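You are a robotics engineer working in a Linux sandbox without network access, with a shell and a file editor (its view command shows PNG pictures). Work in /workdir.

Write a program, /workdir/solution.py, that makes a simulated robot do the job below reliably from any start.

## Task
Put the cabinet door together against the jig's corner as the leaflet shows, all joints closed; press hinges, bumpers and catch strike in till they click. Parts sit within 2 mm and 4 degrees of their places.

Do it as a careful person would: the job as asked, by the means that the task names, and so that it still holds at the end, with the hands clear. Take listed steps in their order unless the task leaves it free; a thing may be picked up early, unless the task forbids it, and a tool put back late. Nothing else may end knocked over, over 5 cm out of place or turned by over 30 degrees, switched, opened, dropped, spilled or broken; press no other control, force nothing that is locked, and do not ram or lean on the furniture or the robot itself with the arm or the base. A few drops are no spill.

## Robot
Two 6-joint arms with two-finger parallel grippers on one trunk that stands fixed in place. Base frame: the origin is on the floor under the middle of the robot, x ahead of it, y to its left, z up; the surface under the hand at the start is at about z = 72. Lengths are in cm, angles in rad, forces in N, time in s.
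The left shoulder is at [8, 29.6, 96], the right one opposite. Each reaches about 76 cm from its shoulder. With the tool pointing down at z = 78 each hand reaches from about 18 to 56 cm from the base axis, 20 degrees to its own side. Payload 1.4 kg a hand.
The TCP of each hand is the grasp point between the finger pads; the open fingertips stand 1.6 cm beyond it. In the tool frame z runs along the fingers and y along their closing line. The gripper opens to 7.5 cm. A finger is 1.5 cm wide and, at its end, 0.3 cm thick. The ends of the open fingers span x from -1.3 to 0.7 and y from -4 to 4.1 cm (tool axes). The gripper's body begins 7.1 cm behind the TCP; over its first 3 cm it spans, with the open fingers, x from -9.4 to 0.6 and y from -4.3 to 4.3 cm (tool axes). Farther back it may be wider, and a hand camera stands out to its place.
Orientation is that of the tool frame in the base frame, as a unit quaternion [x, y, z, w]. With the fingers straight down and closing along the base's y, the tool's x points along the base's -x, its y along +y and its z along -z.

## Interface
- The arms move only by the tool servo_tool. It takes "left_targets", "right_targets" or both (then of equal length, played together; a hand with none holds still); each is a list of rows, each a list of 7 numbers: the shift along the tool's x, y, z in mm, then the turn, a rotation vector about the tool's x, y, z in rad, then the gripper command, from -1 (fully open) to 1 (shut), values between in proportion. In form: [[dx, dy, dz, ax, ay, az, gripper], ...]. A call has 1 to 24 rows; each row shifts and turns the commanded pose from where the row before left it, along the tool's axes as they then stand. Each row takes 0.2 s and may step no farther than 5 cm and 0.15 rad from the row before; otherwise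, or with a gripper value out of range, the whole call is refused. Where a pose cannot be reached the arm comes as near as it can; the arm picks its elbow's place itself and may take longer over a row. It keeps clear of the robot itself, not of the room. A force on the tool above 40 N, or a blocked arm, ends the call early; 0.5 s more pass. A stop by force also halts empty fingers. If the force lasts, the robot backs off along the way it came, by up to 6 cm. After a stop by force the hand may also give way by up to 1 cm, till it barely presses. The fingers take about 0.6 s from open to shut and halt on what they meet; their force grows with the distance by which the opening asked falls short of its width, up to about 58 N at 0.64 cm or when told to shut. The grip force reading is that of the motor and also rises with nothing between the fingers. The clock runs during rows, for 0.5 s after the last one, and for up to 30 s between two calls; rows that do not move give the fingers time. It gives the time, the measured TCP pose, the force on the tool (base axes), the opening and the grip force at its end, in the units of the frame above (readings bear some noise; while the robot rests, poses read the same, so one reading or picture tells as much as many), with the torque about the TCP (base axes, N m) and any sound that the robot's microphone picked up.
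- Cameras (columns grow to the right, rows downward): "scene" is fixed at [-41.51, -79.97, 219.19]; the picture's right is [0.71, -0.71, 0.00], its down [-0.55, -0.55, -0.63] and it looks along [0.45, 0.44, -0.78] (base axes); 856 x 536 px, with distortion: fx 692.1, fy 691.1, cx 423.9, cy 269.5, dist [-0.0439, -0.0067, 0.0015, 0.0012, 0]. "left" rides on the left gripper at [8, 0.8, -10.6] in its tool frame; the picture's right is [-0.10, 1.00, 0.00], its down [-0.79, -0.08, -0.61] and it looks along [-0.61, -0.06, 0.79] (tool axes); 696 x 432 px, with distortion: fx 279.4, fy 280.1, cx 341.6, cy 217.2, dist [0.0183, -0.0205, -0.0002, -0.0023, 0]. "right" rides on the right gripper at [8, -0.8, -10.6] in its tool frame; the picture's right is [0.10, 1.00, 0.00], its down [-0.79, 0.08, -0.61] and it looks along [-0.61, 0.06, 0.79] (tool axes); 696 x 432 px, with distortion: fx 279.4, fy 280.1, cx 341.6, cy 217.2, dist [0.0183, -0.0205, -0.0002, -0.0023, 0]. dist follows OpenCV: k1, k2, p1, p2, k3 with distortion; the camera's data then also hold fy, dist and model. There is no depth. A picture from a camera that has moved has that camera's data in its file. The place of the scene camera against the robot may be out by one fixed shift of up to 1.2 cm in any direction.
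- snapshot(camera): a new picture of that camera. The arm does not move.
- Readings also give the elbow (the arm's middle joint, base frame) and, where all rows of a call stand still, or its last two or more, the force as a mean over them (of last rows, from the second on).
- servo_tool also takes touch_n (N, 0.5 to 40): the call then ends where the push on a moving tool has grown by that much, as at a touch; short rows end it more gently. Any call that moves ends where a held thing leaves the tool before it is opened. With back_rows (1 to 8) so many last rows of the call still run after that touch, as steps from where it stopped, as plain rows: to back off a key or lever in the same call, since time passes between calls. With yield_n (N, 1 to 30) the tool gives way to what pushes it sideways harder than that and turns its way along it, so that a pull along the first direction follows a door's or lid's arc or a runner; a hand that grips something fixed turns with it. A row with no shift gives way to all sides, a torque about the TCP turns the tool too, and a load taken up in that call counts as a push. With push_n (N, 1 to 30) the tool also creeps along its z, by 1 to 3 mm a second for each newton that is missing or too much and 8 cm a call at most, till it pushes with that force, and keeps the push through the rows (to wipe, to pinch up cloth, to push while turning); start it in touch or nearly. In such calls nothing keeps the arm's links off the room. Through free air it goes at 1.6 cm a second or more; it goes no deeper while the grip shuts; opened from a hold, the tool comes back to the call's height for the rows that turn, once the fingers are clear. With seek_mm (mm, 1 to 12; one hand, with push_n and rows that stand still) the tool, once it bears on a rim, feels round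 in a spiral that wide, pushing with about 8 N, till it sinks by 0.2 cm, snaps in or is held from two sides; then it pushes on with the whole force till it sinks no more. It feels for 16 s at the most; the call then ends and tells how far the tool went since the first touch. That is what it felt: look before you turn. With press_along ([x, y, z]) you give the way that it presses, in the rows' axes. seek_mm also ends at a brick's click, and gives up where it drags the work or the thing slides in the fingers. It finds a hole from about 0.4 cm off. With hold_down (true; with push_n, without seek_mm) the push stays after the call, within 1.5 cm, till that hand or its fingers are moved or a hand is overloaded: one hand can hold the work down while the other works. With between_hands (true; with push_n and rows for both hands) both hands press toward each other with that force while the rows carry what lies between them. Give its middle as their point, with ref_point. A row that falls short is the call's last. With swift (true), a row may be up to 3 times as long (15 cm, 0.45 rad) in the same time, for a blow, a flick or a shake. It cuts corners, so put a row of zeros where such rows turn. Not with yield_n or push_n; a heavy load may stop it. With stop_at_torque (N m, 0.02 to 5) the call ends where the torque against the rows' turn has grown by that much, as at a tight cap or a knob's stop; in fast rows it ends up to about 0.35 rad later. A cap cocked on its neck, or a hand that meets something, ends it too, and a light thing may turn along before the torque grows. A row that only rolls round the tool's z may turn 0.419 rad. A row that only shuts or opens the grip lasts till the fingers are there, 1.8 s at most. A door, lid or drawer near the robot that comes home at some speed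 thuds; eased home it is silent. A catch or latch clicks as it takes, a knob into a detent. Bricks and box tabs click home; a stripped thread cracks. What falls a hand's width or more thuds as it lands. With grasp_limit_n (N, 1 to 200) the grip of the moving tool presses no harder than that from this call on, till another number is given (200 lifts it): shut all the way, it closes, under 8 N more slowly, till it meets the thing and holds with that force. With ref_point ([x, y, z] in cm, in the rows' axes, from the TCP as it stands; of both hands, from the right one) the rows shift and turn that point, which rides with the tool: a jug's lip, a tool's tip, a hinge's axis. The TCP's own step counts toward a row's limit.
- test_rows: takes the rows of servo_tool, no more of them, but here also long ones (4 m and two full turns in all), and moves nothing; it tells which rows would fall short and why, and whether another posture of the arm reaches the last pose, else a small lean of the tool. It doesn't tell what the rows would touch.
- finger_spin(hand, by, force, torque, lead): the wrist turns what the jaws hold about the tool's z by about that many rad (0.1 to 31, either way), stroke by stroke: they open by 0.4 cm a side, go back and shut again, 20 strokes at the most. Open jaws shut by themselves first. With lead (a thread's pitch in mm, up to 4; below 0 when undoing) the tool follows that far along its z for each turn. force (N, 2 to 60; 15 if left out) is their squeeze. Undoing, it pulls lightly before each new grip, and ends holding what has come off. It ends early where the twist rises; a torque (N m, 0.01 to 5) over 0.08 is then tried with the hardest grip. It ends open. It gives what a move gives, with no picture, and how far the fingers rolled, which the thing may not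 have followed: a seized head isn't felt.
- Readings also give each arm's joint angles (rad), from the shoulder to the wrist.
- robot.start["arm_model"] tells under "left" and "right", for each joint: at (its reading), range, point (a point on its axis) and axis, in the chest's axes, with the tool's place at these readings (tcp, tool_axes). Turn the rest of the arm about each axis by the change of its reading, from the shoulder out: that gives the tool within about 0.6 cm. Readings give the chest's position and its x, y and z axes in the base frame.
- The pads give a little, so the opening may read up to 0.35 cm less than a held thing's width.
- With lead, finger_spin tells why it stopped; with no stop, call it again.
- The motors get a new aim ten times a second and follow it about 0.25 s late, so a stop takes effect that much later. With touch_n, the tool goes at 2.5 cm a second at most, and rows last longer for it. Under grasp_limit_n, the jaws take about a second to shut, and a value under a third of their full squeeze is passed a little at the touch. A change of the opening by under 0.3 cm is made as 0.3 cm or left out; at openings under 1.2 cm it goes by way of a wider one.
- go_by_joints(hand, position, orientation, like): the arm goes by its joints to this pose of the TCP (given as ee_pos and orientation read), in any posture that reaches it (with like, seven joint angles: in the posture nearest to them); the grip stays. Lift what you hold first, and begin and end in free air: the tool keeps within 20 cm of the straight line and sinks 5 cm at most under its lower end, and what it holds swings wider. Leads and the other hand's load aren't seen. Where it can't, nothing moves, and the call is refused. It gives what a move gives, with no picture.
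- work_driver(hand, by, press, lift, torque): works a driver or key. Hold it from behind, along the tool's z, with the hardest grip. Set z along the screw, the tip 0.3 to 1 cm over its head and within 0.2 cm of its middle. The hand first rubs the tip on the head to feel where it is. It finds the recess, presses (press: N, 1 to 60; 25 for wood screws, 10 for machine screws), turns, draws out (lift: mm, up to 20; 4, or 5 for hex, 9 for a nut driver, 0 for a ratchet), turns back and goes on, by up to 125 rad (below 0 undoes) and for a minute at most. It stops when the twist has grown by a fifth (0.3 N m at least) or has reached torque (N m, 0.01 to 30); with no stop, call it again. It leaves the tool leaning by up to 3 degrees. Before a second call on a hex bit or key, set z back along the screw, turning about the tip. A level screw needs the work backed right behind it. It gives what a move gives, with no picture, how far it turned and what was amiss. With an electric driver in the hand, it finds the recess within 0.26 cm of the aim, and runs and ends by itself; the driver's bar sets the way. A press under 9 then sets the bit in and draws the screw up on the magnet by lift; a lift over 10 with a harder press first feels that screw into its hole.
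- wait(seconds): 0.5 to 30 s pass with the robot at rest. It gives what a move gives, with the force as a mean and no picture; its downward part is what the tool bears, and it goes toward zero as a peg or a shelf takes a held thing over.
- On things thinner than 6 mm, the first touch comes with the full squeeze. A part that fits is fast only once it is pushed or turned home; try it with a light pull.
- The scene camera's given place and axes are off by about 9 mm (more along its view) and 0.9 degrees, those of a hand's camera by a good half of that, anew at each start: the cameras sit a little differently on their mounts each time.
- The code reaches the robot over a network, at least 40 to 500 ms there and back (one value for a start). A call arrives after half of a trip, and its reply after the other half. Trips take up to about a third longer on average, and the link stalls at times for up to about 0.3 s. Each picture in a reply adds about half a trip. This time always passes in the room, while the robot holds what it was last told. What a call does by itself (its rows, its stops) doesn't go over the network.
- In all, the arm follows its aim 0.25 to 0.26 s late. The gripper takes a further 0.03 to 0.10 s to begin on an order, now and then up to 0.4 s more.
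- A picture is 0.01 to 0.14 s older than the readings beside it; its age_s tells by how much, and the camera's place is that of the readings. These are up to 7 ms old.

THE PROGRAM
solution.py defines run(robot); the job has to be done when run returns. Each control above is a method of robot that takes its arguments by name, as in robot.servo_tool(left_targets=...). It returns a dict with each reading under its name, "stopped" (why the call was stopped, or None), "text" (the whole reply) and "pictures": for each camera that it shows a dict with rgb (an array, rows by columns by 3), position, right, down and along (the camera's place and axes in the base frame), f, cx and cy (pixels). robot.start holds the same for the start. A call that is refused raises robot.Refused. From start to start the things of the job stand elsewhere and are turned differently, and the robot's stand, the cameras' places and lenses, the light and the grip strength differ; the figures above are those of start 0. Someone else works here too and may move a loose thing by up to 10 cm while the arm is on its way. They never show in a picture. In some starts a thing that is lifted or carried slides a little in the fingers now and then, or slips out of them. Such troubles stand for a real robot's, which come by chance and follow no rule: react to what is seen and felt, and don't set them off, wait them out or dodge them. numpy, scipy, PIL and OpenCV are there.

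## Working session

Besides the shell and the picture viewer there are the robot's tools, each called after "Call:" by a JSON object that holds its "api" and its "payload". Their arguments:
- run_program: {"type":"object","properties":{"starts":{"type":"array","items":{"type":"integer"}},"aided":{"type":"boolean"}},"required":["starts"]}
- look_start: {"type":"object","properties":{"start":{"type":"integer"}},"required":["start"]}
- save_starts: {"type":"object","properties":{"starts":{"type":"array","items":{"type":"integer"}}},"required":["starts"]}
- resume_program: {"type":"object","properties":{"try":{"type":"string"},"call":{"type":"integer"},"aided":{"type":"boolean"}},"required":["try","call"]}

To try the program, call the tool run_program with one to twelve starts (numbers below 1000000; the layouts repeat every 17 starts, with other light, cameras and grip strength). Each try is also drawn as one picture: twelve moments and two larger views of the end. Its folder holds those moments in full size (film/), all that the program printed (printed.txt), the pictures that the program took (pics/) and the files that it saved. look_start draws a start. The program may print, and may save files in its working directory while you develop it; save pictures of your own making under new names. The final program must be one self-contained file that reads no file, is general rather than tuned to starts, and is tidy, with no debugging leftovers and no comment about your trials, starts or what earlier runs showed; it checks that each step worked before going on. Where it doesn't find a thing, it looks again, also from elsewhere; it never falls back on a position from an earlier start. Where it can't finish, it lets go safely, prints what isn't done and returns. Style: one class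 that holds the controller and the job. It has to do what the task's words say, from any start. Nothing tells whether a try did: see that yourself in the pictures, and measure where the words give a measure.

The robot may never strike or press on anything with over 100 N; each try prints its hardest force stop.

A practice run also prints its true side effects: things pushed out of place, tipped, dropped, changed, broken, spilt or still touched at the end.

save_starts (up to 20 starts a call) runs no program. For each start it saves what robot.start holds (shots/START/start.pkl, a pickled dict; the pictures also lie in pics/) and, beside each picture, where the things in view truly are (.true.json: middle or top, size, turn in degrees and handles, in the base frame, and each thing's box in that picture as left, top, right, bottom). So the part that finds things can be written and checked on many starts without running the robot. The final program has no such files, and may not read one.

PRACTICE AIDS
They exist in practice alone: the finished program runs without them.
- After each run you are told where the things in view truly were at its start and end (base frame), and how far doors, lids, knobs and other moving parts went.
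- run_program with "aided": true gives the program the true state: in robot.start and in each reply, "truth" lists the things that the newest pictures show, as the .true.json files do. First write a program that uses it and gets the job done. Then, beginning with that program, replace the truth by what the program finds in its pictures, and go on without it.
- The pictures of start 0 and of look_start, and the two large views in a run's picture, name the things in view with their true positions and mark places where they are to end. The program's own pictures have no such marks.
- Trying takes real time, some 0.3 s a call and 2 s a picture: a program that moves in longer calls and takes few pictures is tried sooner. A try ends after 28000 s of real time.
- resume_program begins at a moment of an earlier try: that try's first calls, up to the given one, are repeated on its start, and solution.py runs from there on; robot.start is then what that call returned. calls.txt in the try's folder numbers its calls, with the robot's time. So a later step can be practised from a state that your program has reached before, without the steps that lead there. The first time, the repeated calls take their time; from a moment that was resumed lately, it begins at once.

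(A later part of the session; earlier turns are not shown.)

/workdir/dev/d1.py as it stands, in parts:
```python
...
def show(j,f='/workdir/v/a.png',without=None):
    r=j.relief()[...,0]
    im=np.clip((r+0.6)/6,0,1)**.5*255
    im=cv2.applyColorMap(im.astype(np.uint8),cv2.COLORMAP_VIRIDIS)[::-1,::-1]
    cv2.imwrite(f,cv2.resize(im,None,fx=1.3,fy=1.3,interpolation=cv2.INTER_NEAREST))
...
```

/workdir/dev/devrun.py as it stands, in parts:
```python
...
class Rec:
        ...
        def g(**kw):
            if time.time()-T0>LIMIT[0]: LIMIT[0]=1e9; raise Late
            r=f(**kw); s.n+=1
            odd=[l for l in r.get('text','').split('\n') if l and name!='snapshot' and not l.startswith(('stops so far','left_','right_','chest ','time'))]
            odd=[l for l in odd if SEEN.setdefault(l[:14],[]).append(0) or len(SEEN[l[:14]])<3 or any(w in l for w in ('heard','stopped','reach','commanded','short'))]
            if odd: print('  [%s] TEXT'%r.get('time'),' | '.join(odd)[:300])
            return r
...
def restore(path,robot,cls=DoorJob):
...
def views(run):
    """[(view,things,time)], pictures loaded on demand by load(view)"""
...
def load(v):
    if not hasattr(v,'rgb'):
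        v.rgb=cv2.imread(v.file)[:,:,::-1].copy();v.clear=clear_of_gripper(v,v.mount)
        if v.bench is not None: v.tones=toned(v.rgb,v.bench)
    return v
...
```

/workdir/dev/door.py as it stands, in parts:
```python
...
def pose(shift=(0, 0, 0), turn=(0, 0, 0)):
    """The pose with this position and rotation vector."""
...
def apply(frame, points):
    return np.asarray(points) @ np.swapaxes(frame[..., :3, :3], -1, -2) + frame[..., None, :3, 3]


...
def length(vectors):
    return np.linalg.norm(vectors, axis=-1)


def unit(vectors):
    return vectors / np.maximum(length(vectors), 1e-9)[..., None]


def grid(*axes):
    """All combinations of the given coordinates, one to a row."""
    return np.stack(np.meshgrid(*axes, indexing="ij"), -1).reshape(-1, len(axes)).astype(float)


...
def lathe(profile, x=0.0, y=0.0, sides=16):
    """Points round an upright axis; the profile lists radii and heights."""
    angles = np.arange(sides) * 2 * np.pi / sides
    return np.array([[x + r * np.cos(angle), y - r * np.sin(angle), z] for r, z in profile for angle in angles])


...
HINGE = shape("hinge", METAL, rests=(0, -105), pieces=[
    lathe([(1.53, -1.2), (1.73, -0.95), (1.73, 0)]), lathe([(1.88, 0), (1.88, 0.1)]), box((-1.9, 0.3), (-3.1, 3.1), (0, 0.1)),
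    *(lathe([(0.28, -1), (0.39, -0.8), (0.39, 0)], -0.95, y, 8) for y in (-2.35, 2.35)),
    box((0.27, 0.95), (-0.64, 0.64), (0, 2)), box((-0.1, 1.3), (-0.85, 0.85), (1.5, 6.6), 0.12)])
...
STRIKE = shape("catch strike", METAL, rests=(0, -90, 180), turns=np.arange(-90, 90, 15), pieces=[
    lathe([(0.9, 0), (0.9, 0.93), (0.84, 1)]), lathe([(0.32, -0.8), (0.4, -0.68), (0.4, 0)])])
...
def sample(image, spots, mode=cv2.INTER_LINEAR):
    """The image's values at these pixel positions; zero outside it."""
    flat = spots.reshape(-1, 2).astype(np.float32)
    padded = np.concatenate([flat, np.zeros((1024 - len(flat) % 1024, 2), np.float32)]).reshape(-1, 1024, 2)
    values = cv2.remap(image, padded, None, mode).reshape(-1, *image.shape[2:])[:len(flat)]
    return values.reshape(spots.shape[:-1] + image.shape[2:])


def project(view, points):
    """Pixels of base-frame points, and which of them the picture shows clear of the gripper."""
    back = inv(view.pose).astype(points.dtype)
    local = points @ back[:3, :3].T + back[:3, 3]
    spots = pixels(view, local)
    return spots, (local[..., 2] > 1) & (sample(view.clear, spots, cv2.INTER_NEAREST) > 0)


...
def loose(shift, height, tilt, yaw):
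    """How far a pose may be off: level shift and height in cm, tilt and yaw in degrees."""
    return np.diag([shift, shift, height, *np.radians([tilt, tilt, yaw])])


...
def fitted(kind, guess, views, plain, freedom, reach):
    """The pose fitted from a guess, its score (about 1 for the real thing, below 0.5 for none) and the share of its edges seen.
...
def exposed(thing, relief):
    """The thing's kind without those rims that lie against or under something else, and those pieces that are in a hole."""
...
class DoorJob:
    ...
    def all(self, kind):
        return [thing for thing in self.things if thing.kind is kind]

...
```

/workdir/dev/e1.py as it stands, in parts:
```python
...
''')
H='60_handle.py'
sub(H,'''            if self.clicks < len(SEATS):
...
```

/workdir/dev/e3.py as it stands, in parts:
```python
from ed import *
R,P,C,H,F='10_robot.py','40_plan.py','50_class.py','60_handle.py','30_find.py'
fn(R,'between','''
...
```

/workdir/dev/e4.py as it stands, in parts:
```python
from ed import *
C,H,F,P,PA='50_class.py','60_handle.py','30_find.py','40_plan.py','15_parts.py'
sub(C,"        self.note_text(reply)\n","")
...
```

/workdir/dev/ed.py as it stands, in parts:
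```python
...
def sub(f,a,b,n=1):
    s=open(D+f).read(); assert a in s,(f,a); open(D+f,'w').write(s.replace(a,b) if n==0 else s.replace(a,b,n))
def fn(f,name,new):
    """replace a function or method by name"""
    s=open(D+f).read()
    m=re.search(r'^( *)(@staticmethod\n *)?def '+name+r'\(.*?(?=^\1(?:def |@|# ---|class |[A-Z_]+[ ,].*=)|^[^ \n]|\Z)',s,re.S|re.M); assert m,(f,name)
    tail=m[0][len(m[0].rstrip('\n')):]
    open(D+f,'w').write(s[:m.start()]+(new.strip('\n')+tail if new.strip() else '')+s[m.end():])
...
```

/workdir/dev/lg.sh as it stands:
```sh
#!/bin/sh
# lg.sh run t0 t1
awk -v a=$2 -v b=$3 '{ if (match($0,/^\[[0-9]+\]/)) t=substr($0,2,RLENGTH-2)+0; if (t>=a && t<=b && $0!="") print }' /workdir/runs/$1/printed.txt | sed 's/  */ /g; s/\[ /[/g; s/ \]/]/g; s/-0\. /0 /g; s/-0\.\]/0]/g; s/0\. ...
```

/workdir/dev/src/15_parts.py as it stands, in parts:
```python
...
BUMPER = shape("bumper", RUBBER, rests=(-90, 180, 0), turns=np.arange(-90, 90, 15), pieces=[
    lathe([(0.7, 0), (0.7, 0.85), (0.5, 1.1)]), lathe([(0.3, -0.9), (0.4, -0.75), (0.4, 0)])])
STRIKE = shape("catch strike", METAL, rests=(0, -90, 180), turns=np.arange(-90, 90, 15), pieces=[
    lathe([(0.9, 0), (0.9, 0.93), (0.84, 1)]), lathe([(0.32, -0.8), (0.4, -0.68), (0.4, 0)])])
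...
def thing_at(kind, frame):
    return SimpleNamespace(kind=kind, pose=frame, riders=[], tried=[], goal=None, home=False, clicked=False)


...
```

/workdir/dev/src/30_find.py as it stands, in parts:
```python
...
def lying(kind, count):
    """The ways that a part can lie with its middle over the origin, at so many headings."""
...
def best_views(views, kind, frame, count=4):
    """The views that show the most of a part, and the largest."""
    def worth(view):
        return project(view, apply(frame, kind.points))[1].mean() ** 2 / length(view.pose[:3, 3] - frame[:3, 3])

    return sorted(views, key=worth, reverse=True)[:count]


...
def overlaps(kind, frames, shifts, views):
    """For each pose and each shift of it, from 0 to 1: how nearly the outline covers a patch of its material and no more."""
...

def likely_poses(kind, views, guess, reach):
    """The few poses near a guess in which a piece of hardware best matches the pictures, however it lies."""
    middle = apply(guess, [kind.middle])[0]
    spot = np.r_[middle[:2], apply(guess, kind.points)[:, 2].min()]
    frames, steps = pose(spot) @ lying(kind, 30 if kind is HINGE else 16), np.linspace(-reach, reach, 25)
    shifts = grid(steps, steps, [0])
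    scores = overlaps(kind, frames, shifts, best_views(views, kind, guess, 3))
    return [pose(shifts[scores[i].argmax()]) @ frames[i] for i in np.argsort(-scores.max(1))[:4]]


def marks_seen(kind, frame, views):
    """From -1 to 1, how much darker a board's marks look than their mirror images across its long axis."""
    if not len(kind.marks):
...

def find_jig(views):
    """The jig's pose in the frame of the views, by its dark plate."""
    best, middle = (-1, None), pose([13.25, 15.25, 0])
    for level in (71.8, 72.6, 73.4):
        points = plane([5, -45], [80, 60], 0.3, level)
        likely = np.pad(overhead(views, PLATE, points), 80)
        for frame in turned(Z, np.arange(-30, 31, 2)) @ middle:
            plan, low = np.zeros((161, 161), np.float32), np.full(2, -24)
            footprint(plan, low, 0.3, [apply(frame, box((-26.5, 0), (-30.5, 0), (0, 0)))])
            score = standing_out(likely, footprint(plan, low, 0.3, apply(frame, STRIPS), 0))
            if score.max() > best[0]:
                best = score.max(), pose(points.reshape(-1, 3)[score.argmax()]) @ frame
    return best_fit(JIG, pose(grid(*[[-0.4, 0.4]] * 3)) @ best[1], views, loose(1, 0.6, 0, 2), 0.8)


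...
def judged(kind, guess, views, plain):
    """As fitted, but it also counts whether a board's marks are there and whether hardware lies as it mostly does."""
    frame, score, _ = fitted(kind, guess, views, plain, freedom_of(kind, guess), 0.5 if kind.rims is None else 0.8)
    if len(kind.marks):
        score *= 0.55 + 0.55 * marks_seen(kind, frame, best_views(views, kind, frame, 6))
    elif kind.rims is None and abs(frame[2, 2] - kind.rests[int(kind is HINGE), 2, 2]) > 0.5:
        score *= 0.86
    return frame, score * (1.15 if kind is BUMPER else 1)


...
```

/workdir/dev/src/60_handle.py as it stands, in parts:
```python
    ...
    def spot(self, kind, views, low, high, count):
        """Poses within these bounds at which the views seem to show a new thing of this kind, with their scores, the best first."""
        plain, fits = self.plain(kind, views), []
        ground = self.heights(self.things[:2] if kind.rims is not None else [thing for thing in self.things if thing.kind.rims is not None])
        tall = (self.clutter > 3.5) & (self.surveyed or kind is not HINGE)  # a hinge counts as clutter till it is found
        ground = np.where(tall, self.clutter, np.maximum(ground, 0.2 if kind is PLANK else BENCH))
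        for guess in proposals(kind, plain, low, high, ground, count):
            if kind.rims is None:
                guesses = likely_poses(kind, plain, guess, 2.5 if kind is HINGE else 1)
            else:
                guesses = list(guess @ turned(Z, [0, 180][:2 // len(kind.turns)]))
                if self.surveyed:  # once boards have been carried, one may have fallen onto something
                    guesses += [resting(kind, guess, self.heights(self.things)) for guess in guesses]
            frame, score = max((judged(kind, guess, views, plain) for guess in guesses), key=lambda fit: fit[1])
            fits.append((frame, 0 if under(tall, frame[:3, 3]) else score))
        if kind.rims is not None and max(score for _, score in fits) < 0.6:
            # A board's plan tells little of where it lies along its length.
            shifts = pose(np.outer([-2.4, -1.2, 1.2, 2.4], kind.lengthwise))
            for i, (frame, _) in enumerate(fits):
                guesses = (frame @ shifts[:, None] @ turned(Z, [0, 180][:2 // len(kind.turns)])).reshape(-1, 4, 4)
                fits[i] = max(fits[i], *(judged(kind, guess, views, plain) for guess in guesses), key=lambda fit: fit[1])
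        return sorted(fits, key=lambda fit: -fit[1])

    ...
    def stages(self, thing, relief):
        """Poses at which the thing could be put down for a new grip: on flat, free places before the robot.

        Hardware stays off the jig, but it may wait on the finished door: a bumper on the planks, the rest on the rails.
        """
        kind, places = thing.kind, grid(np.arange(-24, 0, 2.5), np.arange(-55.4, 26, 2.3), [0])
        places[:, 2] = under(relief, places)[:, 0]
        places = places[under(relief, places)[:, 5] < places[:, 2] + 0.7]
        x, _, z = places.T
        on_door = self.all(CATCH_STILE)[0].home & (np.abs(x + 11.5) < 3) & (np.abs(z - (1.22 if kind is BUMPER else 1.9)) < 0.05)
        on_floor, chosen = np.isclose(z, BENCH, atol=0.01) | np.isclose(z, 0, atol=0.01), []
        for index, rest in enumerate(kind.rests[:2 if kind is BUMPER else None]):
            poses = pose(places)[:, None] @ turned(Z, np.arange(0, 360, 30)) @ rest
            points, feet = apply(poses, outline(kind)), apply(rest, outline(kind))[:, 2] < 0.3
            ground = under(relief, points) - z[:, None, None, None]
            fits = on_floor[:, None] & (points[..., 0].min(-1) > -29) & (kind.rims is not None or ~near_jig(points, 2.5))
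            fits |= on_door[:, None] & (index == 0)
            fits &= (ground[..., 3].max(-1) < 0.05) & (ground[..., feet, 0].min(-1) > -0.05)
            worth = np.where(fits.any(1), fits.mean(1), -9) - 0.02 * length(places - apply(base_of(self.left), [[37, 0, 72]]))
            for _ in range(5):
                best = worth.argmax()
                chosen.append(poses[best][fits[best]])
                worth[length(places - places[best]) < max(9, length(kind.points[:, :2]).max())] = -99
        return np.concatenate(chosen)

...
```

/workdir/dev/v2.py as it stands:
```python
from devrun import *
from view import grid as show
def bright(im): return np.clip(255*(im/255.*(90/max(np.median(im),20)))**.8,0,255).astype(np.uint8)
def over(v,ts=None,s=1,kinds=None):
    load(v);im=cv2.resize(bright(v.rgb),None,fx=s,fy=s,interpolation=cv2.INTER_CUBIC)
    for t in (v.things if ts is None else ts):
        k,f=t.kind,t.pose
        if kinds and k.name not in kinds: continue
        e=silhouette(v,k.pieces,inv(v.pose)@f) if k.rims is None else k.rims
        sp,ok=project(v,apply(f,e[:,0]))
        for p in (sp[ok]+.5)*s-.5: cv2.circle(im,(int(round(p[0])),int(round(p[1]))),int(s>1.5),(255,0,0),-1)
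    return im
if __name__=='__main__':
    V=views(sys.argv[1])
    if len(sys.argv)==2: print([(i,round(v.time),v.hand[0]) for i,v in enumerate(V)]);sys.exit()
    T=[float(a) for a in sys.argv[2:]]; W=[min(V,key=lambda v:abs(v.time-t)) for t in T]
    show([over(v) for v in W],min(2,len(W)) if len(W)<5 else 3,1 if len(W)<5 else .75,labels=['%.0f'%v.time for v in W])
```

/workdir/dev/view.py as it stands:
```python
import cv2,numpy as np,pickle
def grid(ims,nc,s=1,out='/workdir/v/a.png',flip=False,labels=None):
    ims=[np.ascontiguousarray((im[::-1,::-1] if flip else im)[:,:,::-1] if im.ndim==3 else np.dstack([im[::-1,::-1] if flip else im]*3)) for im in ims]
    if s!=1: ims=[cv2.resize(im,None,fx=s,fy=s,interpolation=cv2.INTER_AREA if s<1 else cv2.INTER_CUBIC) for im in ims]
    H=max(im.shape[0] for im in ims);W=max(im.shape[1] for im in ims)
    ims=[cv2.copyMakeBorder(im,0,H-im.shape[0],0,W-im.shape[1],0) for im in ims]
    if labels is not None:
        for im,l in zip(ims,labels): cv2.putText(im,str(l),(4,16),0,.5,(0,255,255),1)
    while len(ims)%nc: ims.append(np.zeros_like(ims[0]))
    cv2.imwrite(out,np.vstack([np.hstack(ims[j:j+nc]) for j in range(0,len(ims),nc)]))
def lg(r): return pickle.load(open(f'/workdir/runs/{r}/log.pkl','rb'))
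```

```bash
cd /workdir/dev; cat src/20_pictures.py | sed -n 1,95p; cat ed.py; cat build.sh
```

```text
# ---------------------------------------------------------------- pictures

BENCH_TONE = np.float32([55, 100, 128])
# By material: how its tones step at its outline, from outside to inside.
TINTS = {WOOD: [2, 0, 0], WHITE: [1, 0.5, 0], PLATE: [2, 0, 0], METAL: [0, 1, 0], RUBBER: [-0.3, 1, 0]}


def pixels(view, local):
    """Where points given in the camera's frame appear in its picture."""
    depth = np.maximum(local[..., 2], 0.5)
    x, y = local[..., 0] / depth, local[..., 1] / depth
    k1, k2, p1, p2 = view.distortion[:4].tolist()
    r = x * x + y * y
    fade = 3.2 / np.maximum(r, 3.2)
    gain = 1 + fade * r * (k1 + fade * r * k2)
    (fx, _, cx), (_, fy, cy) = view.lens[:2].tolist()
    return np.stack([fx * (x * gain + fade * (2 * p1 * x * y + p2 * (r + 2 * x * x))) + cx,
                     fy * (y * gain + fade * (p1 * (r + 2 * y * y) + 2 * p2 * x * y)) + cy], -1).astype(np.float32)


def sample(image, spots, mode=cv2.INTER_LINEAR):
    """The image's values at these pixel positions; zero outside it."""
    flat = spots.reshape(-1, 2).astype(np.float32)
    padded = np.concatenate([flat, np.zeros((1024 - len(flat) % 1024, 2), np.float32)]).reshape(-1, 1024, 2)
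    values = cv2.remap(image, padded, None, mode).reshape(-1, *image.shape[2:])[:len(flat)]
    return values.reshape(spots.shape[:-1] + image.shape[2:])


def project(view, points):
    """Pixels of base-frame points, and which of them the picture shows clear of the gripper."""
    back = inv(view.pose).astype(points.dtype)
    local = points @ back[:3, :3].T + back[:3, 3]
    spots = pixels(view, local)
    return spots, (local[..., 2] > 1) & (sample(view.clear, spots, cv2.INTER_NEAREST) > 0)


def rays(view, spots):
    """Directions of these pixels in the camera's frame, at unit depth."""
    flat = cv2.undistortPointsIter(np.asarray(spots, float).reshape(-1, 1, 2), view.lens, view.distortion, None, None,
                                   (cv2.TERM_CRITERIA_COUNT, 20, 0)).reshape(-1, 2)
    return np.column_stack([flat, np.ones(len(flat))])


def paint(image, view, pieces, value, margin=0):
    """Fills in the outlines of convex pieces given in the camera's frame."""
    for piece in pieces:
        outline = cv2.convexHull(np.round(pixels(view, piece) * 8).astype(np.int32))
        cv2.fillConvexPoly(image, outline, value, shift=3)
        if margin:
            cv2.polylines(image, [outline], True, value, 2 * margin, shift=3)
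    return image


def clear_of_gripper(view, mount):
    """The mask of pixels that show neither the camera's own gripper nor the lens's rim."""
    rows, columns = view.rgb.shape[:2]
    mask = np.zeros((rows, columns), np.uint8)
    cv2.circle(mask, (columns // 2, rows // 2), int(1.3 * view.lens[0, 0]), 1, -1)
    mask[:2], mask[-2:], mask[:, :2], mask[:, -2:] = 0, 0, 0, 0
    pieces = [side for i in range(len(FINGER) - 1) for side in finger_points(view.opening, FINGER[i:i + 2])]
    pieces.append(grid([-9.4, 0.8], [-4.6, 4.6], [-9, -6.3]))
    return paint(mask, view, [apply(inv(mount), piece) for piece in pieces], 0, margin=3)


def log_tones(rgb):
    """Brightness, blueness and greenness, as logarithms: a shadow changes the first one alone."""
    logs = np.log(rgb.astype(np.float32) + 6)
    return logs @ np.array([[1 / 3, -1, -0.5], [1 / 3, 0, 1], [1 / 3, 1, -0.5]], np.float32)


def bench_tone(views, points):
    """The log_tones of the bench top, the brownest thing among these points, as one camera sees it."""
    sights = [(view, *project(view, points)) for view in views]
    tones = log_tones(np.concatenate([sample(cv2.blur(view.rgb, (3, 3)), spots[seen]) for view, spots, seen in sights]))
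    brown = np.abs(tones[:, 1] - np.percentile(tones[:, 1], 12)) < 0.06
    return np.median(tones[brown], 0)


def toned(rgb, bench):
    """The picture in brightness, blueness and greenness, scaled so that the bench top reads BENCH_TONE."""
    tones = log_tones(cv2.GaussianBlur(rgb.astype(np.float32), (0, 0), 0.6)) - bench
    tones[..., 0] = np.exp(tones[..., 0]) - 1
    return np.clip(BENCH_TONE + 0.5 + tones * np.float32([BENCH_TONE[0], 100, 100]), 0, 255).astype(np.uint8)


def likeness(tones, colour):
    """From 0 to 1, how much these tones look like that material."""
    light, blue, green = np.moveaxis(tones.astype(np.float32) - BENCH_TONE, -1, 0)

    def above(values, low, high):
        return np.clip((values - low) / (high - low), 0, 1)

    if colour == TABLE:
        return above(blue, 30, 15) * above(green, -11, -6)
    if colour == WOOD:
import re
D='/workdir/dev/src/'
def sub(f,a,b,n=1):
    s=open(D+f).read(); assert a in s,(f,a); open(D+f,'w').write(s.replace(a,b) if n==0 else s.replace(a,b,n))
def fn(f,name,new):
    """replace a function or method by name"""
    s=open(D+f).read()
    m=re.search(r'^( *)(@staticmethod\n *)?def '+name+r'\(.*?(?=^\1(?:def |@|# ---|class |[A-Z_]+[ ,].*=)|^[^ \n]|\Z)',s,re.S|re.M); assert m,(f,name)
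    tail=m[0][len(m[0].rstrip('\n')):]
    open(D+f,'w').write(s[:m.start()]+(new.strip('\n')+tail if new.strip() else '')+s[m.end():])
def add(f,new):
    s=open(D+f).read(); open(D+f,'w').write(s.rstrip('\n')+'\n'+new.rstrip('\n')+'\n')
cat /workdir/dev/src/*.py > /workdir/dev/door.py
```

```bash
cd /workdir; sh dev/lg.sh 045_start121 1985 2030 170; sh dev/lg.sh 045_start121 2310 2365 170;  sh dev/lg.sh 045_start121 2640 2830 170
```

```text
[1985] swept [-0.13 -0.21 -0.06] 0.04
[1989] swept [0.66 -0.32 -0.07] 0.05
[1989] FAILED RuntimeError("the catch strike doesn't go into its hole")
[2004] fit catch strike 0.4 0.16 [0 -0.01 0 0 0 0] [-23.12 -56.06 3.29]
[2004] in hand True 1.79 [0.15 -0.01 1.02]
[2013] put 0.32 [0.06 0.02 0.32 0 0 0]
[2027] again catch strike 0.87 [-23.14 -56.66 0.29]
[2027] plan catch strike r 5.8 = 4.0+0.6+1.3+0.0 GOAL [-21.2 -13.8 2.3] 1.0 z [0 0 -1.] [0 0 -1.] cam -0.0 -0.0 w 1.8 1.9 
[2310] wiggled 7 [-0.05 -0.23 -0.2] 0.21
[2313] wiggled 7 [0.04 -0.35 -0.18] 0.19
[2315] wiggled 2.5 [0.04 -0.37 -0.17] 0.19
[2315] FAILED RuntimeError("the catch strike doesn't go into its hole")
[2327] fit catch strike 0.27 0.09 [-0.1 0.05 -0.07 0 0 0] [-23.28 -56.51 3.34]
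[2327] in hand False 1.75 [-0.07 -0.01 1.05]
[2333] put 0.44 [0.22 -0.06 0.44 0 -0.01 0]
[2350] again catch strike 0.61 [-22.75 -56.59 0.25]
[2350] find catch strike 0.63 [-22.75 -56.57 0.16] [0 0 1.]
[2361] close 0.72 [-22.78 -56.58 0.06] [0 0 1.]
[2361] find catch strike 0.11 [-19.07 -55.67 0.15] [0 0 1.]
[2361] find catch strike 0.11 [-22.78 -47.95 1.18] [1. 0 0.]
[2361] find catch strike 0.07 [-10.88 -48.12 1.19] [-0.15 0.99 0.]
[2361] plan catch strike r 6.6 = 3.5+0.5+2.5+0.0 GOAL [-21.4 -14. 2.3] 1.0 z [0.08 0.11 -0.99] [0.03 -0.13 -0.99] cam 0.1 0.1 w 1.8 1.9 
[2641] swept [0.22 -0.3 -0.02] -0.02
[2644] swept [1.08 -0.48 0.] -0.04
[2644] FAILED RuntimeError("the catch strike doesn't go into its hole")
[2660] fit catch strike 0.49 0.12 [-0.06 -0.08 0.05 0 0 0] [-23.28 -56.3 3.23]
[2660] in hand True 1.79 [-0.32 -0.01 0.97]
[2671] put 0.45 [1.14 -0.33 0.46 0 -0.05 0]
[2684] again catch strike 0.19 [-21.78 -57.09 0.16]
[2684] find catch strike 0.65 [-22.38 -57.86 0.2] [0 0 1.]
[2696] close 0.67 [-22.29 -57.55 0.71] [-0.16 -0.99 0.]
[2696] find catch strike 0.05 [-21.92 -46.52 0.31] [-0.95 0.33 0.]
[2696] find catch strike 0.03 [-22.18 -49.04 1.22] [0.18 0.98 0.]
[2696] find catch strike 0.03 [-20.82 -57.26 0.31] [-0.98 0.21 0.]
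[2696] plan catch strike r 26.1 = 1.2+0.0+1.1+23.8 stage [-6.5 -43.9 0.3] 0.0 z [-0.06 -0.38 -0.92] [0 -0.38 -0.92] cam 0.4 0.4 w 1.8 1.9 
[2712] fit catch strike 0.87 0.75 [-0.09 0.04 0 0 0 0.05] [-22.38 -57.51 0.71]
[2725] closed 1.67 [-0.09 -0.01 0.02 0 0.01 0]
[2728] fit catch strike 0.84 0.78 [-0.02 -0.02 0.04 0.06 -0.01 0.] [-22.31 -57.52 4.89]
[2728] in hand True 1.67 [1.18 -0.01 0.35]
[2734] fit catch strike 0.7 0.59 [0 -0.01 0.02 0.03 0 0.] [-6.51 -43.95 3.51]
[2734] in hand True 1.67 [1.17 -0.02 0.31]
[2740] put 0.02 [0.29 0.07 0.02 0 -0.01 0.]
[2746] plan catch strike r 16.6 = 2.1+0.1+2.4+11.9 stage [-14. -25.5 2.7] 1.0 z [0 0.61 -0.79] [0.69 0.4 -0.61] cam 0.6 -0.8 w 1.8 0.6 
[2760] fit catch strike 0.97 0.75 [-0.14 -0.07 0 0 0 0.04] [-6.34 -43.93 0.3]
[2771] closed 1.63 [-0.06 0.03 0.02 0 0 0.]
[2775] fit catch strike 0.86 0.69 [0 0.12 0.01 0.01 0 0] [-6.75 -43.7 4.02]
[2775] in hand True 1.63 [1.15 0 0.9]
[2786] restless 0.10440306508910718
[2787] fit catch strike 0.39 0.56 [0.01 0 0.06 0 0 0] [-14.07 -25.41 5.59]
[2787] in hand True 1.63 [1.15 -0.01 0.85]
[2798] put 0.17 [0.68 0.43 0.21 0.02 -0.02 0]
[2803] plan catch strike l 3.7 = 1.7+0.5+1.5+0.0 GOAL [-21.2 -13.9 2.3] 1.0 z [-0.07 -0.11 -0.99] [0.03 0.13 -0.99] cam 0.1 0.1 w 1.8 1.1 
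[2819] fit catch strike 0.96 0.63 [-0.08 -0.13 0 0 0 0.] [-13.34 -25.22 2.7]
[2826] closed 1.63 [0.13 -0.02 0.04 0 0 0]
[2829] fit catch strike 0.54 0.71 [0.02 0.04 0.02 0 0 0.] [-13.15 -25.23 6.48]
[2829] in hand True 1.63 [0.26 0 1.66]
```

```bash
cd /workdir/dev; cat > e50.py <<'EOF'
from devrun import *
import glob
from view import grid as show
from v2 import bright
TOP=lathe([(0.0,1),(0.25,1),(0.5,1)],sides=12)
def mott(v,frame):
    sp,ok=project(v,apply(frame,TOP));steep=unit(v.pose[:3,3]-frame[:3,3])@frame[:3,2]
    if ok.mean()<.9 or steep<.45: return None
    t=sample(v.tones,sp[ok]).astype(float)
    return np.ptp(t[:,0])/(t[:,0].mean()+5),np.std(t[:,0])/(t[:,0].mean()+5),steep
ims=[];labs=[]
for run in sorted(glob.glob('/workdir/runs/045_*')):
    run=run.split('/')[-1];V=views(run);n=0
    for v in V:
        ts=[t for t in v.things if t.kind is STRIKE]
        if not ts or ts[0].pose[2,2]<.9 or v.bench is None: continue
        t=ts[0];d=length(v.pose[:3,3]-t.pose[:3,3])
        if d>26: continue
        load(v)
        if not project(v,apply(t.pose,TOP))[1].all(): continue
        k=exposed(t,None) if t.home else STRIKE
        frame,score,share=fitted(k,t.pose,[v],[v],loose(.5,.1,0,0),.5)
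        m=mott(v,frame)
        if m is not None and score>.35:
            print(run,'%.0f d%.0f score %.2f share %.2f ptp %.2f std %.3f steep %.2f'%(v.time,d,score,share,*m),'HOME' if t.home else '')
            if m[1]>.04:
                p=project(v,frame[None,:3,3])[0][0];h=30;x,y=int(np.clip(p[0],h,696-h)),int(np.clip(p[1],h,432-h))
                ims.append(cv2.resize(bright(v.rgb)[y-h:y+h,x-h:x+h],None,fx=2.5,fy=2.5,interpolation=cv2.INTER_CUBIC));labs.append('%s %.0f %.2f'%(run[9:],v.time,m[1]))
        del v.rgb,v.tones,v.clear
show(ims,10,1,labels=labs)
EOF
python3 e50.py > o1.txt; wc -l o1.txt; awk '{print $11}' o1.txt | sort -n | awk '{a[NR]=$1} END{for(i=1;i<=10;i++) printf "%s ", a[int(NR*i/10)]; print ""}'
```

```text
178 o1.txt
0.009 0.014 0.032 0.055 0.088 0.124 0.293 0.419 0.565 0.894 
```

View /workdir/v/a.png

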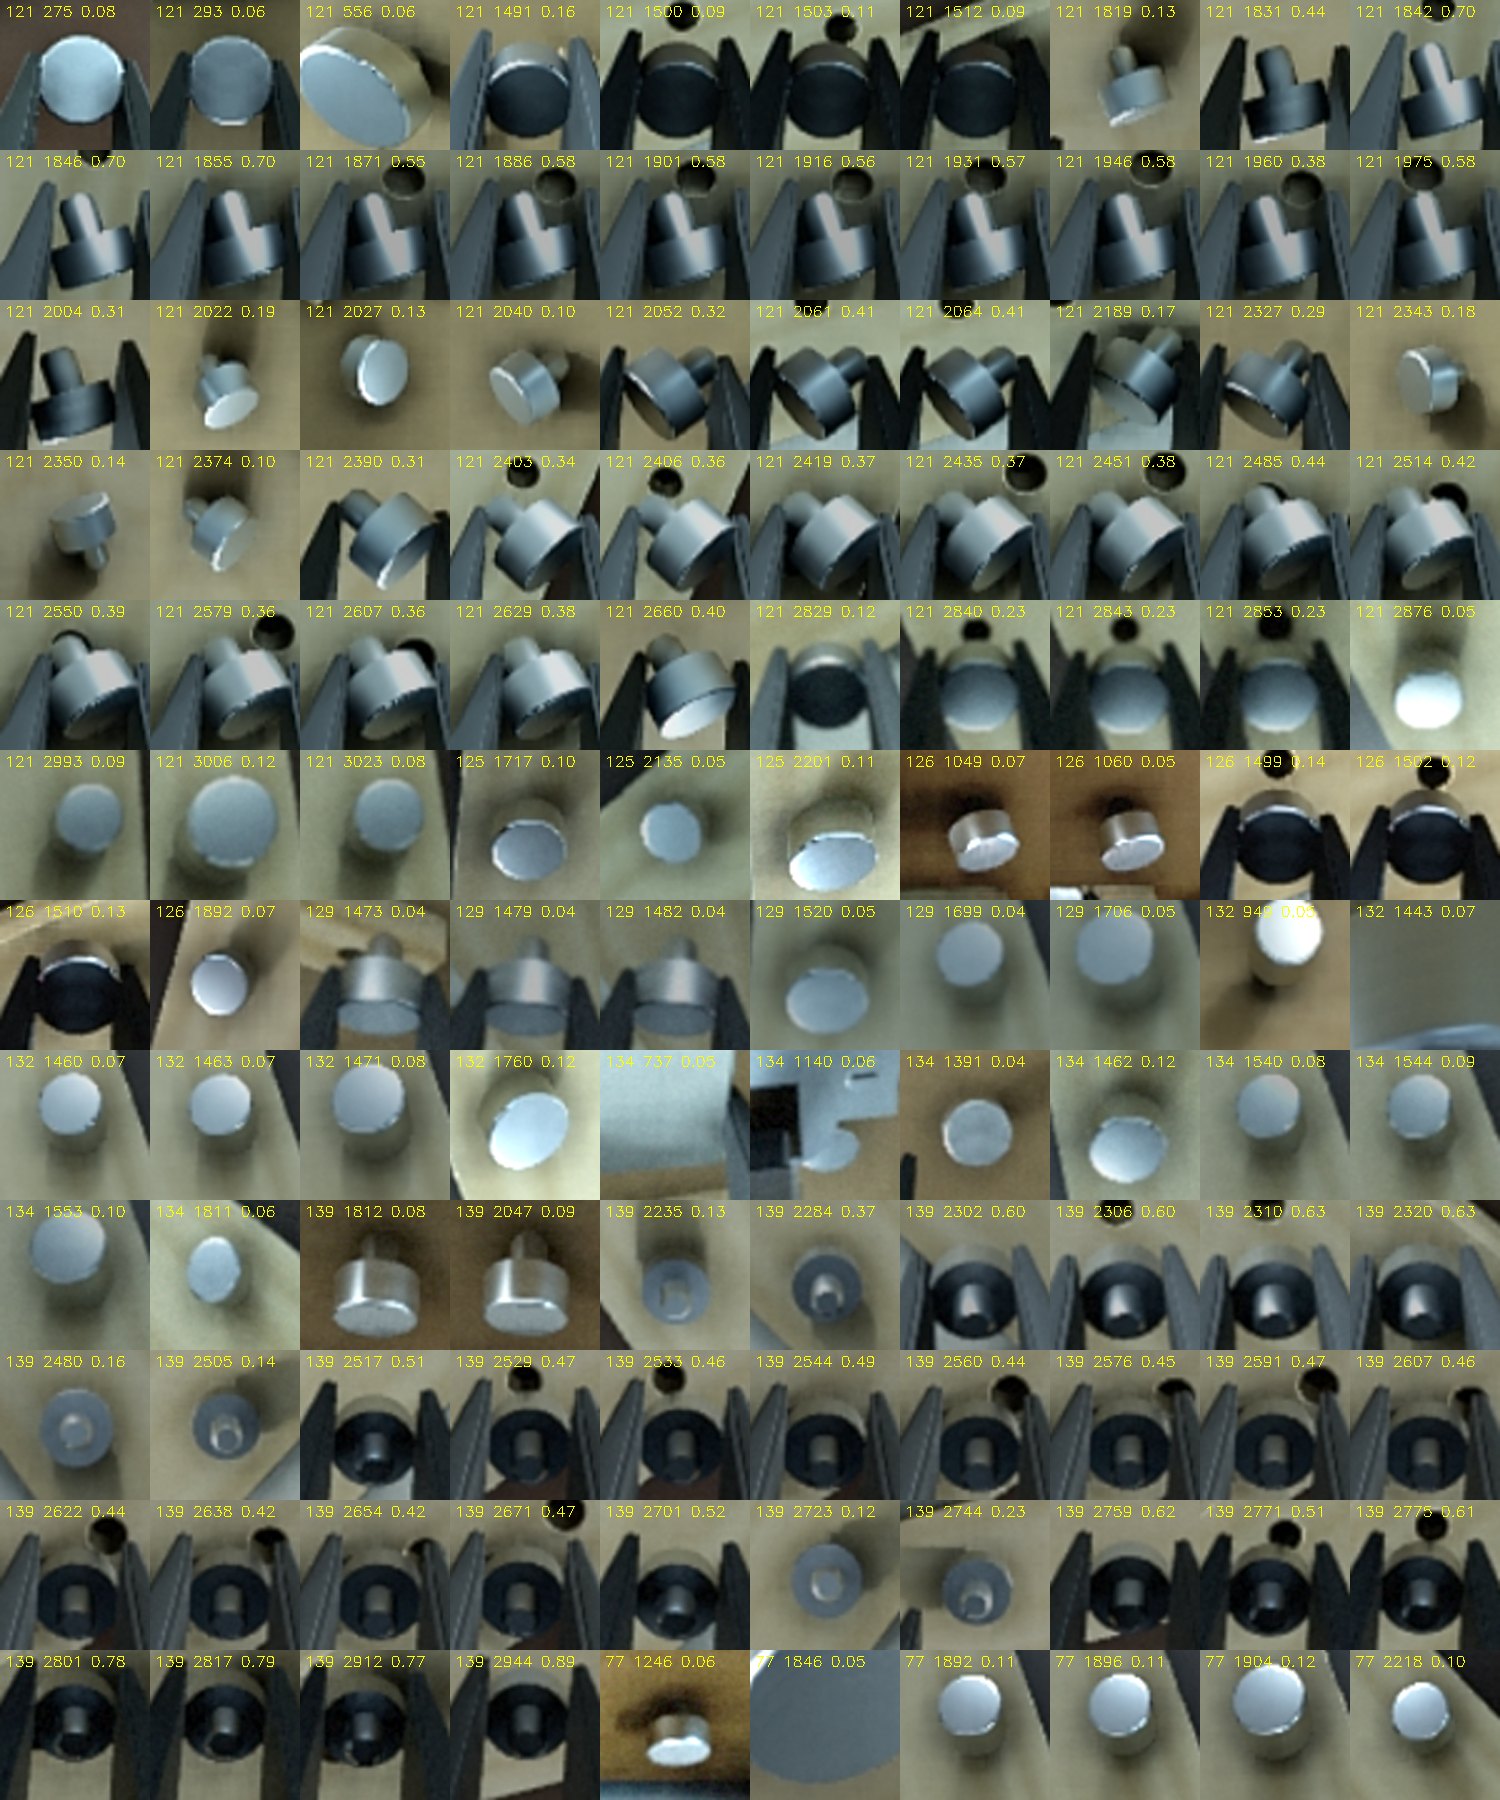

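```bash
cd /workdir/dev; cat > e51.py <<'EOF'
from devrun import *
import glob
TOP=lathe([(0.1,1),(0.3,1),(0.5,1)],sides=12);A=TOP.copy()
rows=[]
for run in sorted(glob.glob('/workdir/runs/045_*')):
    run=run.split('/')[-1];V=views(run);n=0
    for v in V:
        ts=[t for t in v.things if t.kind is STRIKE]
        if not ts or ts[0].pose[2,2]<.9 or v.bench is None: continue
        t=ts[0];d=length(v.pose[:3,3]-t.pose[:3,3])
        if d>30: continue
        load(v)
        if project(v,apply(t.pose,TOP))[1].all():
            k=exposed(t,None) if t.home else STRIKE
            frame,score,share=fitted(k,t.pose,[v],[v],loose(.5,.1,0,0),.5)
            sp,ok=project(v,apply(frame,TOP));steep=unit(v.pose[:3,3]-frame[:3,3])@frame[:3,2]
            if ok.all() and steep>.45 and score>.35:
                L=sample(v.tones,sp).astype(float)[:,0]
                r=L-A@np.linalg.lstsq(A,L,rcond=None)[0]
                wrong=(run.endswith('121') and 1790<v.time<2700) or (run.endswith('139') and v.time>2200)
                rows.append((wrong,r.std()/(L.mean()+10),d,steep,v.time,run[9:],v.opening<2))
        del v.rgb,v.tones,v.clear
for w in (0,1):
  for held in (0,1):
    R=sorted([r for r in rows if r[0]==w and r[6]==held],key=lambda r:r[1]);print('wrong',w,'shut',held,len(R))
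    print(' '.join('%.3f(%s:%.0f d%.0f s%.1f)'%(r[1],r[5],r[4],r[2],r[3]) for r in (R[:14] if w else R[-14:])))
EOF
python3 e51.py
```

```text
wrong 0 shut 0 61
0.021(126:483 d29 s0.6) 0.022(129:181 d30 s0.5) 0.023(125:1717 d18 s0.8) 0.024(121:1469 d20 s0.9) 0.026(121:2876 d19 s0.8) 0.029(126:1479 d19 s0.9) 0.031(132:1276 d19 s0.9) 0.032(134:737 d21 s0.6) 0.033(134:1391 d20 s1.0) 0.036(139:1812 d16 s0.5) 0.037(132:1443 d6 s0.5) 0.043(139:2047 d15 s0.5) 0.064(121:3006 d18 s0.9) 0.086(126:496 d28 s0.6)
wrong 0 shut 1 94
0.036(77:1246 d24 s0.5) 0.038(134:1140 d22 s0.7) 0.038(129:1482 d14 s0.5) 0.050(129:316 d29 s0.5) 0.052(121:275 d15 s1.0) 0.053(121:293 d15 s1.0) 0.063(121:2840 d16 s0.9) 0.064(121:2843 d16 s0.9) 0.071(121:2853 d16 s0.9) 0.075(132:1760 d16 s0.8) 0.094(121:2829 d16 s0.9) 0.100(126:1502 d15 s0.9) 0.103(126:1510 d15 s0.9) 0.110(126:1499 d15 s0.9)
wrong 1 shut 0 13
0.054(139:2235 d18 s0.9) 0.069(121:1819 d20 s0.9) 0.080(121:2040 d20 s0.9) 0.091(121:2350 d22 s0.9) 0.110(139:2723 d19 s1.0) 0.112(121:2374 d20 s0.9) 0.121(121:2027 d22 s0.9) 0.144(121:2022 d22 s1.0) 0.147(139:2480 d18 s1.0) 0.147(121:2343 d22 s1.0) 0.182(139:2505 d19 s1.0) 0.201(139:2744 d19 s0.9) 0.357(139:2284 d18 s0.9)
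wrong 1 shut 1 31
0.120(121:2189 d15 s0.8) 0.180(121:1931 d15 s0.8) 0.192(121:1960 d15 s0.8) 0.195(121:2403 d15 s0.9) 0.202(121:2390 d15 s0.9) 0.202(121:2406 d15 s0.9) 0.216(121:2435 d14 s0.9) 0.217(121:2451 d14 s0.9) 0.234(121:2419 d15 s0.9) 0.262(121:2514 d14 s0.9) 0.283(121:2485 d14 s0.9) 0.284(121:2004 d15 s0.8) 0.406(139:2671 d15 s0.9) 0.414(139:2638 d15 s0.9)
```

```bash
cd /workdir/dev; cat > e52.py <<'EOF'
from ed import *
sub('15_parts.py','rests=(0, -90, 180), turns','rests=(0, -90, 180, -54), turns')
sub('60_handle.py','kind.rests[:2 if kind is BUMPER else None]','kind.rests[:2 if kind is BUMPER else 3]')
sub('30_find.py','def find_jig(views):','''def mottling(frame, views):
    """How unevenly the top of the strike's head is shaded at this pose. A flat top shades evenly; a peg or a side doesn't."""
    top, spreads = lathe([(0.1, 1), (0.3, 1), (0.5, 1)], sides=12), []
    for view in views:
        spots, seen = project(view, apply(frame, top))
        if seen.all() and unit(view.pose[:3, 3] - frame[:3, 3]) @ frame[:3, 2] > 0.45:
            light = sample(view.tones, spots)[:, 0] + 10.0
            spreads.append((light - top @ linalg.lstsq(top, light)[0]).std() / light.mean())
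    return np.mean(spreads or 0)


def find_jig(views):''')
sub('30_find.py','''2, 2]) > 0.5:
        score *= 0.86
''','''2, 2]) > 0.3:
        score *= 0.86
    if kind is STRIKE:
        score *= np.interp(mottling(frame, best_views(views, kind, frame, 3)), [0.035, 0.11], [1, 0.62])
''')
EOF
python3 e52.py; sh build.sh; cat > e53.py <<'EOF'
from devrun import *
from v2 import over,show
ims=[];labs=[]
for run,ts in (('045_start121',(1804,2027,2350,2361,2684,2696)),('045_start139',(2033,2223,2271,2488,2723))):
    V=views(run);j=restore(f'/workdir/runs/{run}/ck_h2.pkl',None);j.things=[t for t in j.things if t.kind is not STRIKE]
    for t in ts:
        i=int(np.argmin([abs(v.time-t) for v in V]));W=[load(v) for v in V[i-1:i+1]]
        c=next(th for th in V[i+1].things+V[i].things if th.kind is STRIKE).pose[:3,3]
        fits=j.spot(STRIKE,W,c[:2]-6,c[:2]+6,2)
        f,s=fits[0];print(run,t,'%.2f'%s,f[:3,3],f[:3,2],'second %.2f'%fits[1][1])
        plain=j.plain(STRIKE,W)
        print('    ',[(round(float(g[2,2]),2),round(float(judged(STRIKE,g,W,plain)[1]),2)) for g in likely_poses(STRIKE,plain,f,1)])
        for v in W:
            p=project(v,f[None,:3,3])[0][0];h=30;x,y=int(np.clip(p[0],h,696-h)),int(np.clip(p[1],h,432-h));k=4
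            ims.append(over(v,[thing_at(STRIKE,f)],s=k)[(y-h)*k:(y+h)*k,(x-h)*k:(x+h)*k]);labs.append('%d %.2f z%.1f'%(t,s,f[2,2]))
show(ims,6,1,labels=labs)
EOF
python3 e53.py
```

```text
045_start121 1804 0.63 [-22.92 -56.02   0.37] [ 0.28 -0.76  0.59] second 0.10
     [(1.0, 0.4), (0.0, 0.53), (0.59, 0.63), (0.0, 0.54)]
045_start121 2027 0.73 [-23.21 -56.33   0.46] [ 0.11 -0.8   0.59] second 0.03
     [(1.0, 0.55), (0.0, 0.68), (-1.0, 0.71), (0.0, 0.6)]
045_start121 2350 0.54 [-22.94 -56.31   0.33] [ 0.42 -0.69  0.59] second 0.08
     [(0.0, 0.45), (1.0, 0.37), (0.0, 0.43), (0.59, 0.56)]
045_start121 2361 0.72 [-22.95 -56.32   0.57] [ 0.4  -0.7   0.59] second 0.05
     [(0.59, 0.71), (-1.0, 0.64), (0.59, 0.71), (0.0, 0.51)]
045_start121 2684 0.63 [-22.31 -57.45   0.59] [-0.11 -0.99  0.  ] second 0.03
     [(0.0, 0.69), (1.0, 0.4), (0.0, 0.5), (0.0, 0.55)]
045_start121 2696 0.66 [-22.29 -57.55   0.71] [-0.15 -0.99  0.  ] second 0.04
     [(0.0, 0.68), (0.0, 0.68), (0.0, 0.47), (0.59, 0.29)]
045_start139 2033 0.85 [ 12.69 -42.03   0.45] [0. 0. 1.] second 0.06
     [(1.0, 0.84), (0.59, 0.41), (0.0, 0.62), (0.59, 0.42)]
045_start139 2223 0.49 [-20.85  -9.6    2.61] [0. 0. 1.] second 0.10
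     [(1.0, 0.5), (0.59, 0.4), (0.59, 0.41), (0.59, 0.39)]
045_start139 2271 0.47 [-19.75  -9.38   2.52] [0. 0. 1.] second 0.23
     [(1.0, 0.47), (0.59, 0.35), (0.59, 0.38), (0.59, 0.38)]
045_start139 2488 0.64 [-19.62  -9.4    2.48] [0. 0. 1.] second 0.12
     [(1.0, 0.64), (0.59, 0.52), (0.59, 0.55), (0.59, 0.5)]
045_start139 2723 0.41 [-19.    -9.69   2.59] [-0.7   0.4   0.59] second 0.08
     [(1.0, 0.37), (0.59, 0.41), (0.59, 0.37), (0.59, 0.26)]
```

View /workdir/v/a.png

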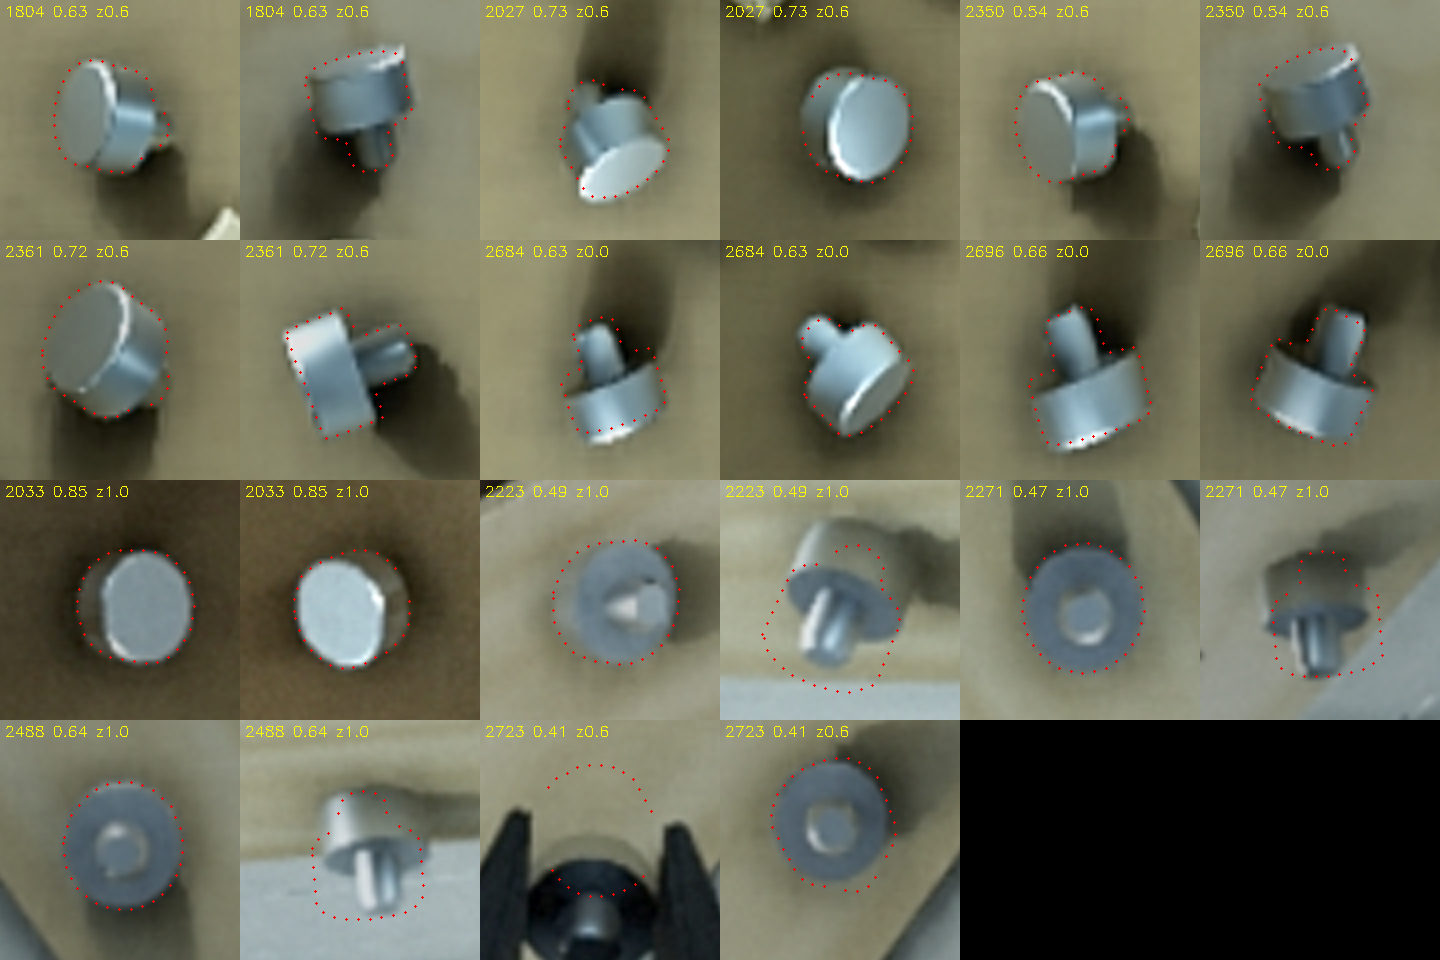

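```bash
cd /workdir/dev; cat > e54.py <<'EOF'
from ed import *
fn('30_find.py','likely_poses','''
def likely_poses(kind, views, guess, reach):
    """The four poses near a guess in which a piece of hardware best matches the pictures, then the best of its other rests."""
    middle = apply(guess, [kind.middle])[0]
    spot = np.r_[middle[:2], apply(guess, kind.points)[:, 2].min()]
    frames, steps = pose(spot) @ lying(kind, 30 if kind is HINGE else 16), np.linspace(-reach, reach, 25)
    shifts = grid(steps, steps, [0])
    scores = overlaps(kind, frames, shifts, best_views(views, kind, guess, 3))
    order = np.argsort(-scores.max(1))
    ranks = np.union1d(range(4), np.unique(frames[order, 2, 2].round(2), return_index=True)[1])
    return [pose(shifts[scores[i].argmax()]) @ frames[i] for i in order[ranks]]
''')
fn('30_find.py','mottling','''
def head_seen(frame, views):
    """From 0 to 1, how well the shading of the strike's head suits this pose: its top is even, unlike its side or its peg."""
    peg_up, spreads = frame[2, 2] < -0.5, []
    face = lathe([(radius, 0 if peg_up else 1) for radius in (0.1, 0.3, 0.5)], sides=12)
    plane_terms = face * (X + Y) + Z
    for view in views:
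        spots, seen = project(view, apply(frame, face))
        if seen.all() and unit(view.pose[:3, 3] - frame[:3, 3]) @ frame[:3, 2] * (-1 if peg_up else 1) > 0.45:
            light = sample(view.tones, spots)[:, 0] + 10.0
            spreads.append((light - plane_terms @ linalg.lstsq(plane_terms, light)[0]).std() / light.mean())
    return np.interp(np.mean(spreads or 0), [0.035, 0.11], [0, 1] if peg_up else [1, 0])
''')
sub('30_find.py','score *= np.interp(mottling(frame, best_views(views, kind, frame, 3)), [0.035, 0.11], [1, 0.62])','score *= 0.62 + 0.38 * head_seen(frame, best_views(views, kind, frame, 3))')
sub('60_handle.py','guesses = likely_poses(kind, plain, guess, 2.5 if kind is HINGE else 1)','guesses = likely_poses(kind, plain, guess, 2.5 if kind is HINGE else 1)[:None if self.surveyed else 4]')
EOF
python3 e54.py; sh build.sh; python3 e53.py
```

```text
045_start121 1804 0.63 [-22.92 -56.02   0.37] [ 0.28 -0.76  0.59] second 0.11
     [(1.0, 0.4), (0.0, 0.53), (0.59, 0.63), (0.0, 0.54), (-1.0, 0.56)]
045_start121 2027 0.73 [-23.21 -56.33   0.46] [ 0.11 -0.8   0.59] second 0.03
     [(1.0, 0.55), (0.0, 0.68), (-1.0, 0.59), (0.0, 0.6), (0.59, 0.75)]
045_start121 2350 0.54 [-22.94 -56.31   0.33] [ 0.42 -0.69  0.59] second 0.08
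     [(0.0, 0.45), (1.0, 0.37), (0.0, 0.43), (0.59, 0.56), (-1.0, 0.51)]
045_start121 2361 0.72 [-22.95 -56.32   0.57] [ 0.4  -0.7   0.59] second 0.05
     [(0.59, 0.71), (-1.0, 0.64), (0.59, 0.71), (0.0, 0.51), (1.0, 0.4)]
045_start121 2684 0.63 [-22.31 -57.45   0.59] [-0.11 -0.99  0.  ] second 0.03
     [(0.0, 0.69), (1.0, 0.4), (0.0, 0.5), (0.0, 0.55), (0.59, 0.35), (-1.0, 0.51)]
045_start121 2696 0.66 [-22.29 -57.55   0.71] [-0.15 -0.99  0.  ] second 0.04
     [(0.0, 0.68), (0.0, 0.68), (0.0, 0.47), (0.59, 0.29), (1.0, 0.34), (-1.0, 0.45)]
045_start139 2033 0.85 [ 12.69 -42.03   0.45] [0. 0. 1.] second 0.06
     [(1.0, 0.84), (0.59, 0.41), (0.0, 0.62), (0.59, 0.42), (-1.0, 0.43)]
045_start139 2223 0.59 [-20.72  -9.35   2.91] [ 0.  0. -1.] second 0.10
     [(1.0, 0.49), (0.59, 0.41), (0.59, 0.39), (0.59, 0.41), (-1.0, 0.6), (0.0, 0.54)]
045_start139 2271 0.62 [-19.79  -9.42   2.86] [ 0. -0. -1.] second 0.23
     [(1.0, 0.46), (0.59, 0.42), (0.59, 0.37), (0.59, 0.38), (-1.0, 0.61), (0.0, 0.25)]
045_start139 2488 0.87 [-19.56  -9.33   2.82] [ 0.  0. -1.] second 0.12
     [(1.0, 0.64), (0.59, 0.54), (0.59, 0.52), (0.59, 0.53), (-1.0, 0.87), (0.0, 0.63)]
045_start139 2723 0.41 [-19.    -9.69   2.59] [-0.7   0.4   0.59] second 0.09
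     [(1.0, 0.37), (0.59, 0.41), (0.59, 0.37), (0.59, 0.26), (-1.0, 0.38), (0.0, 0.34)]
```

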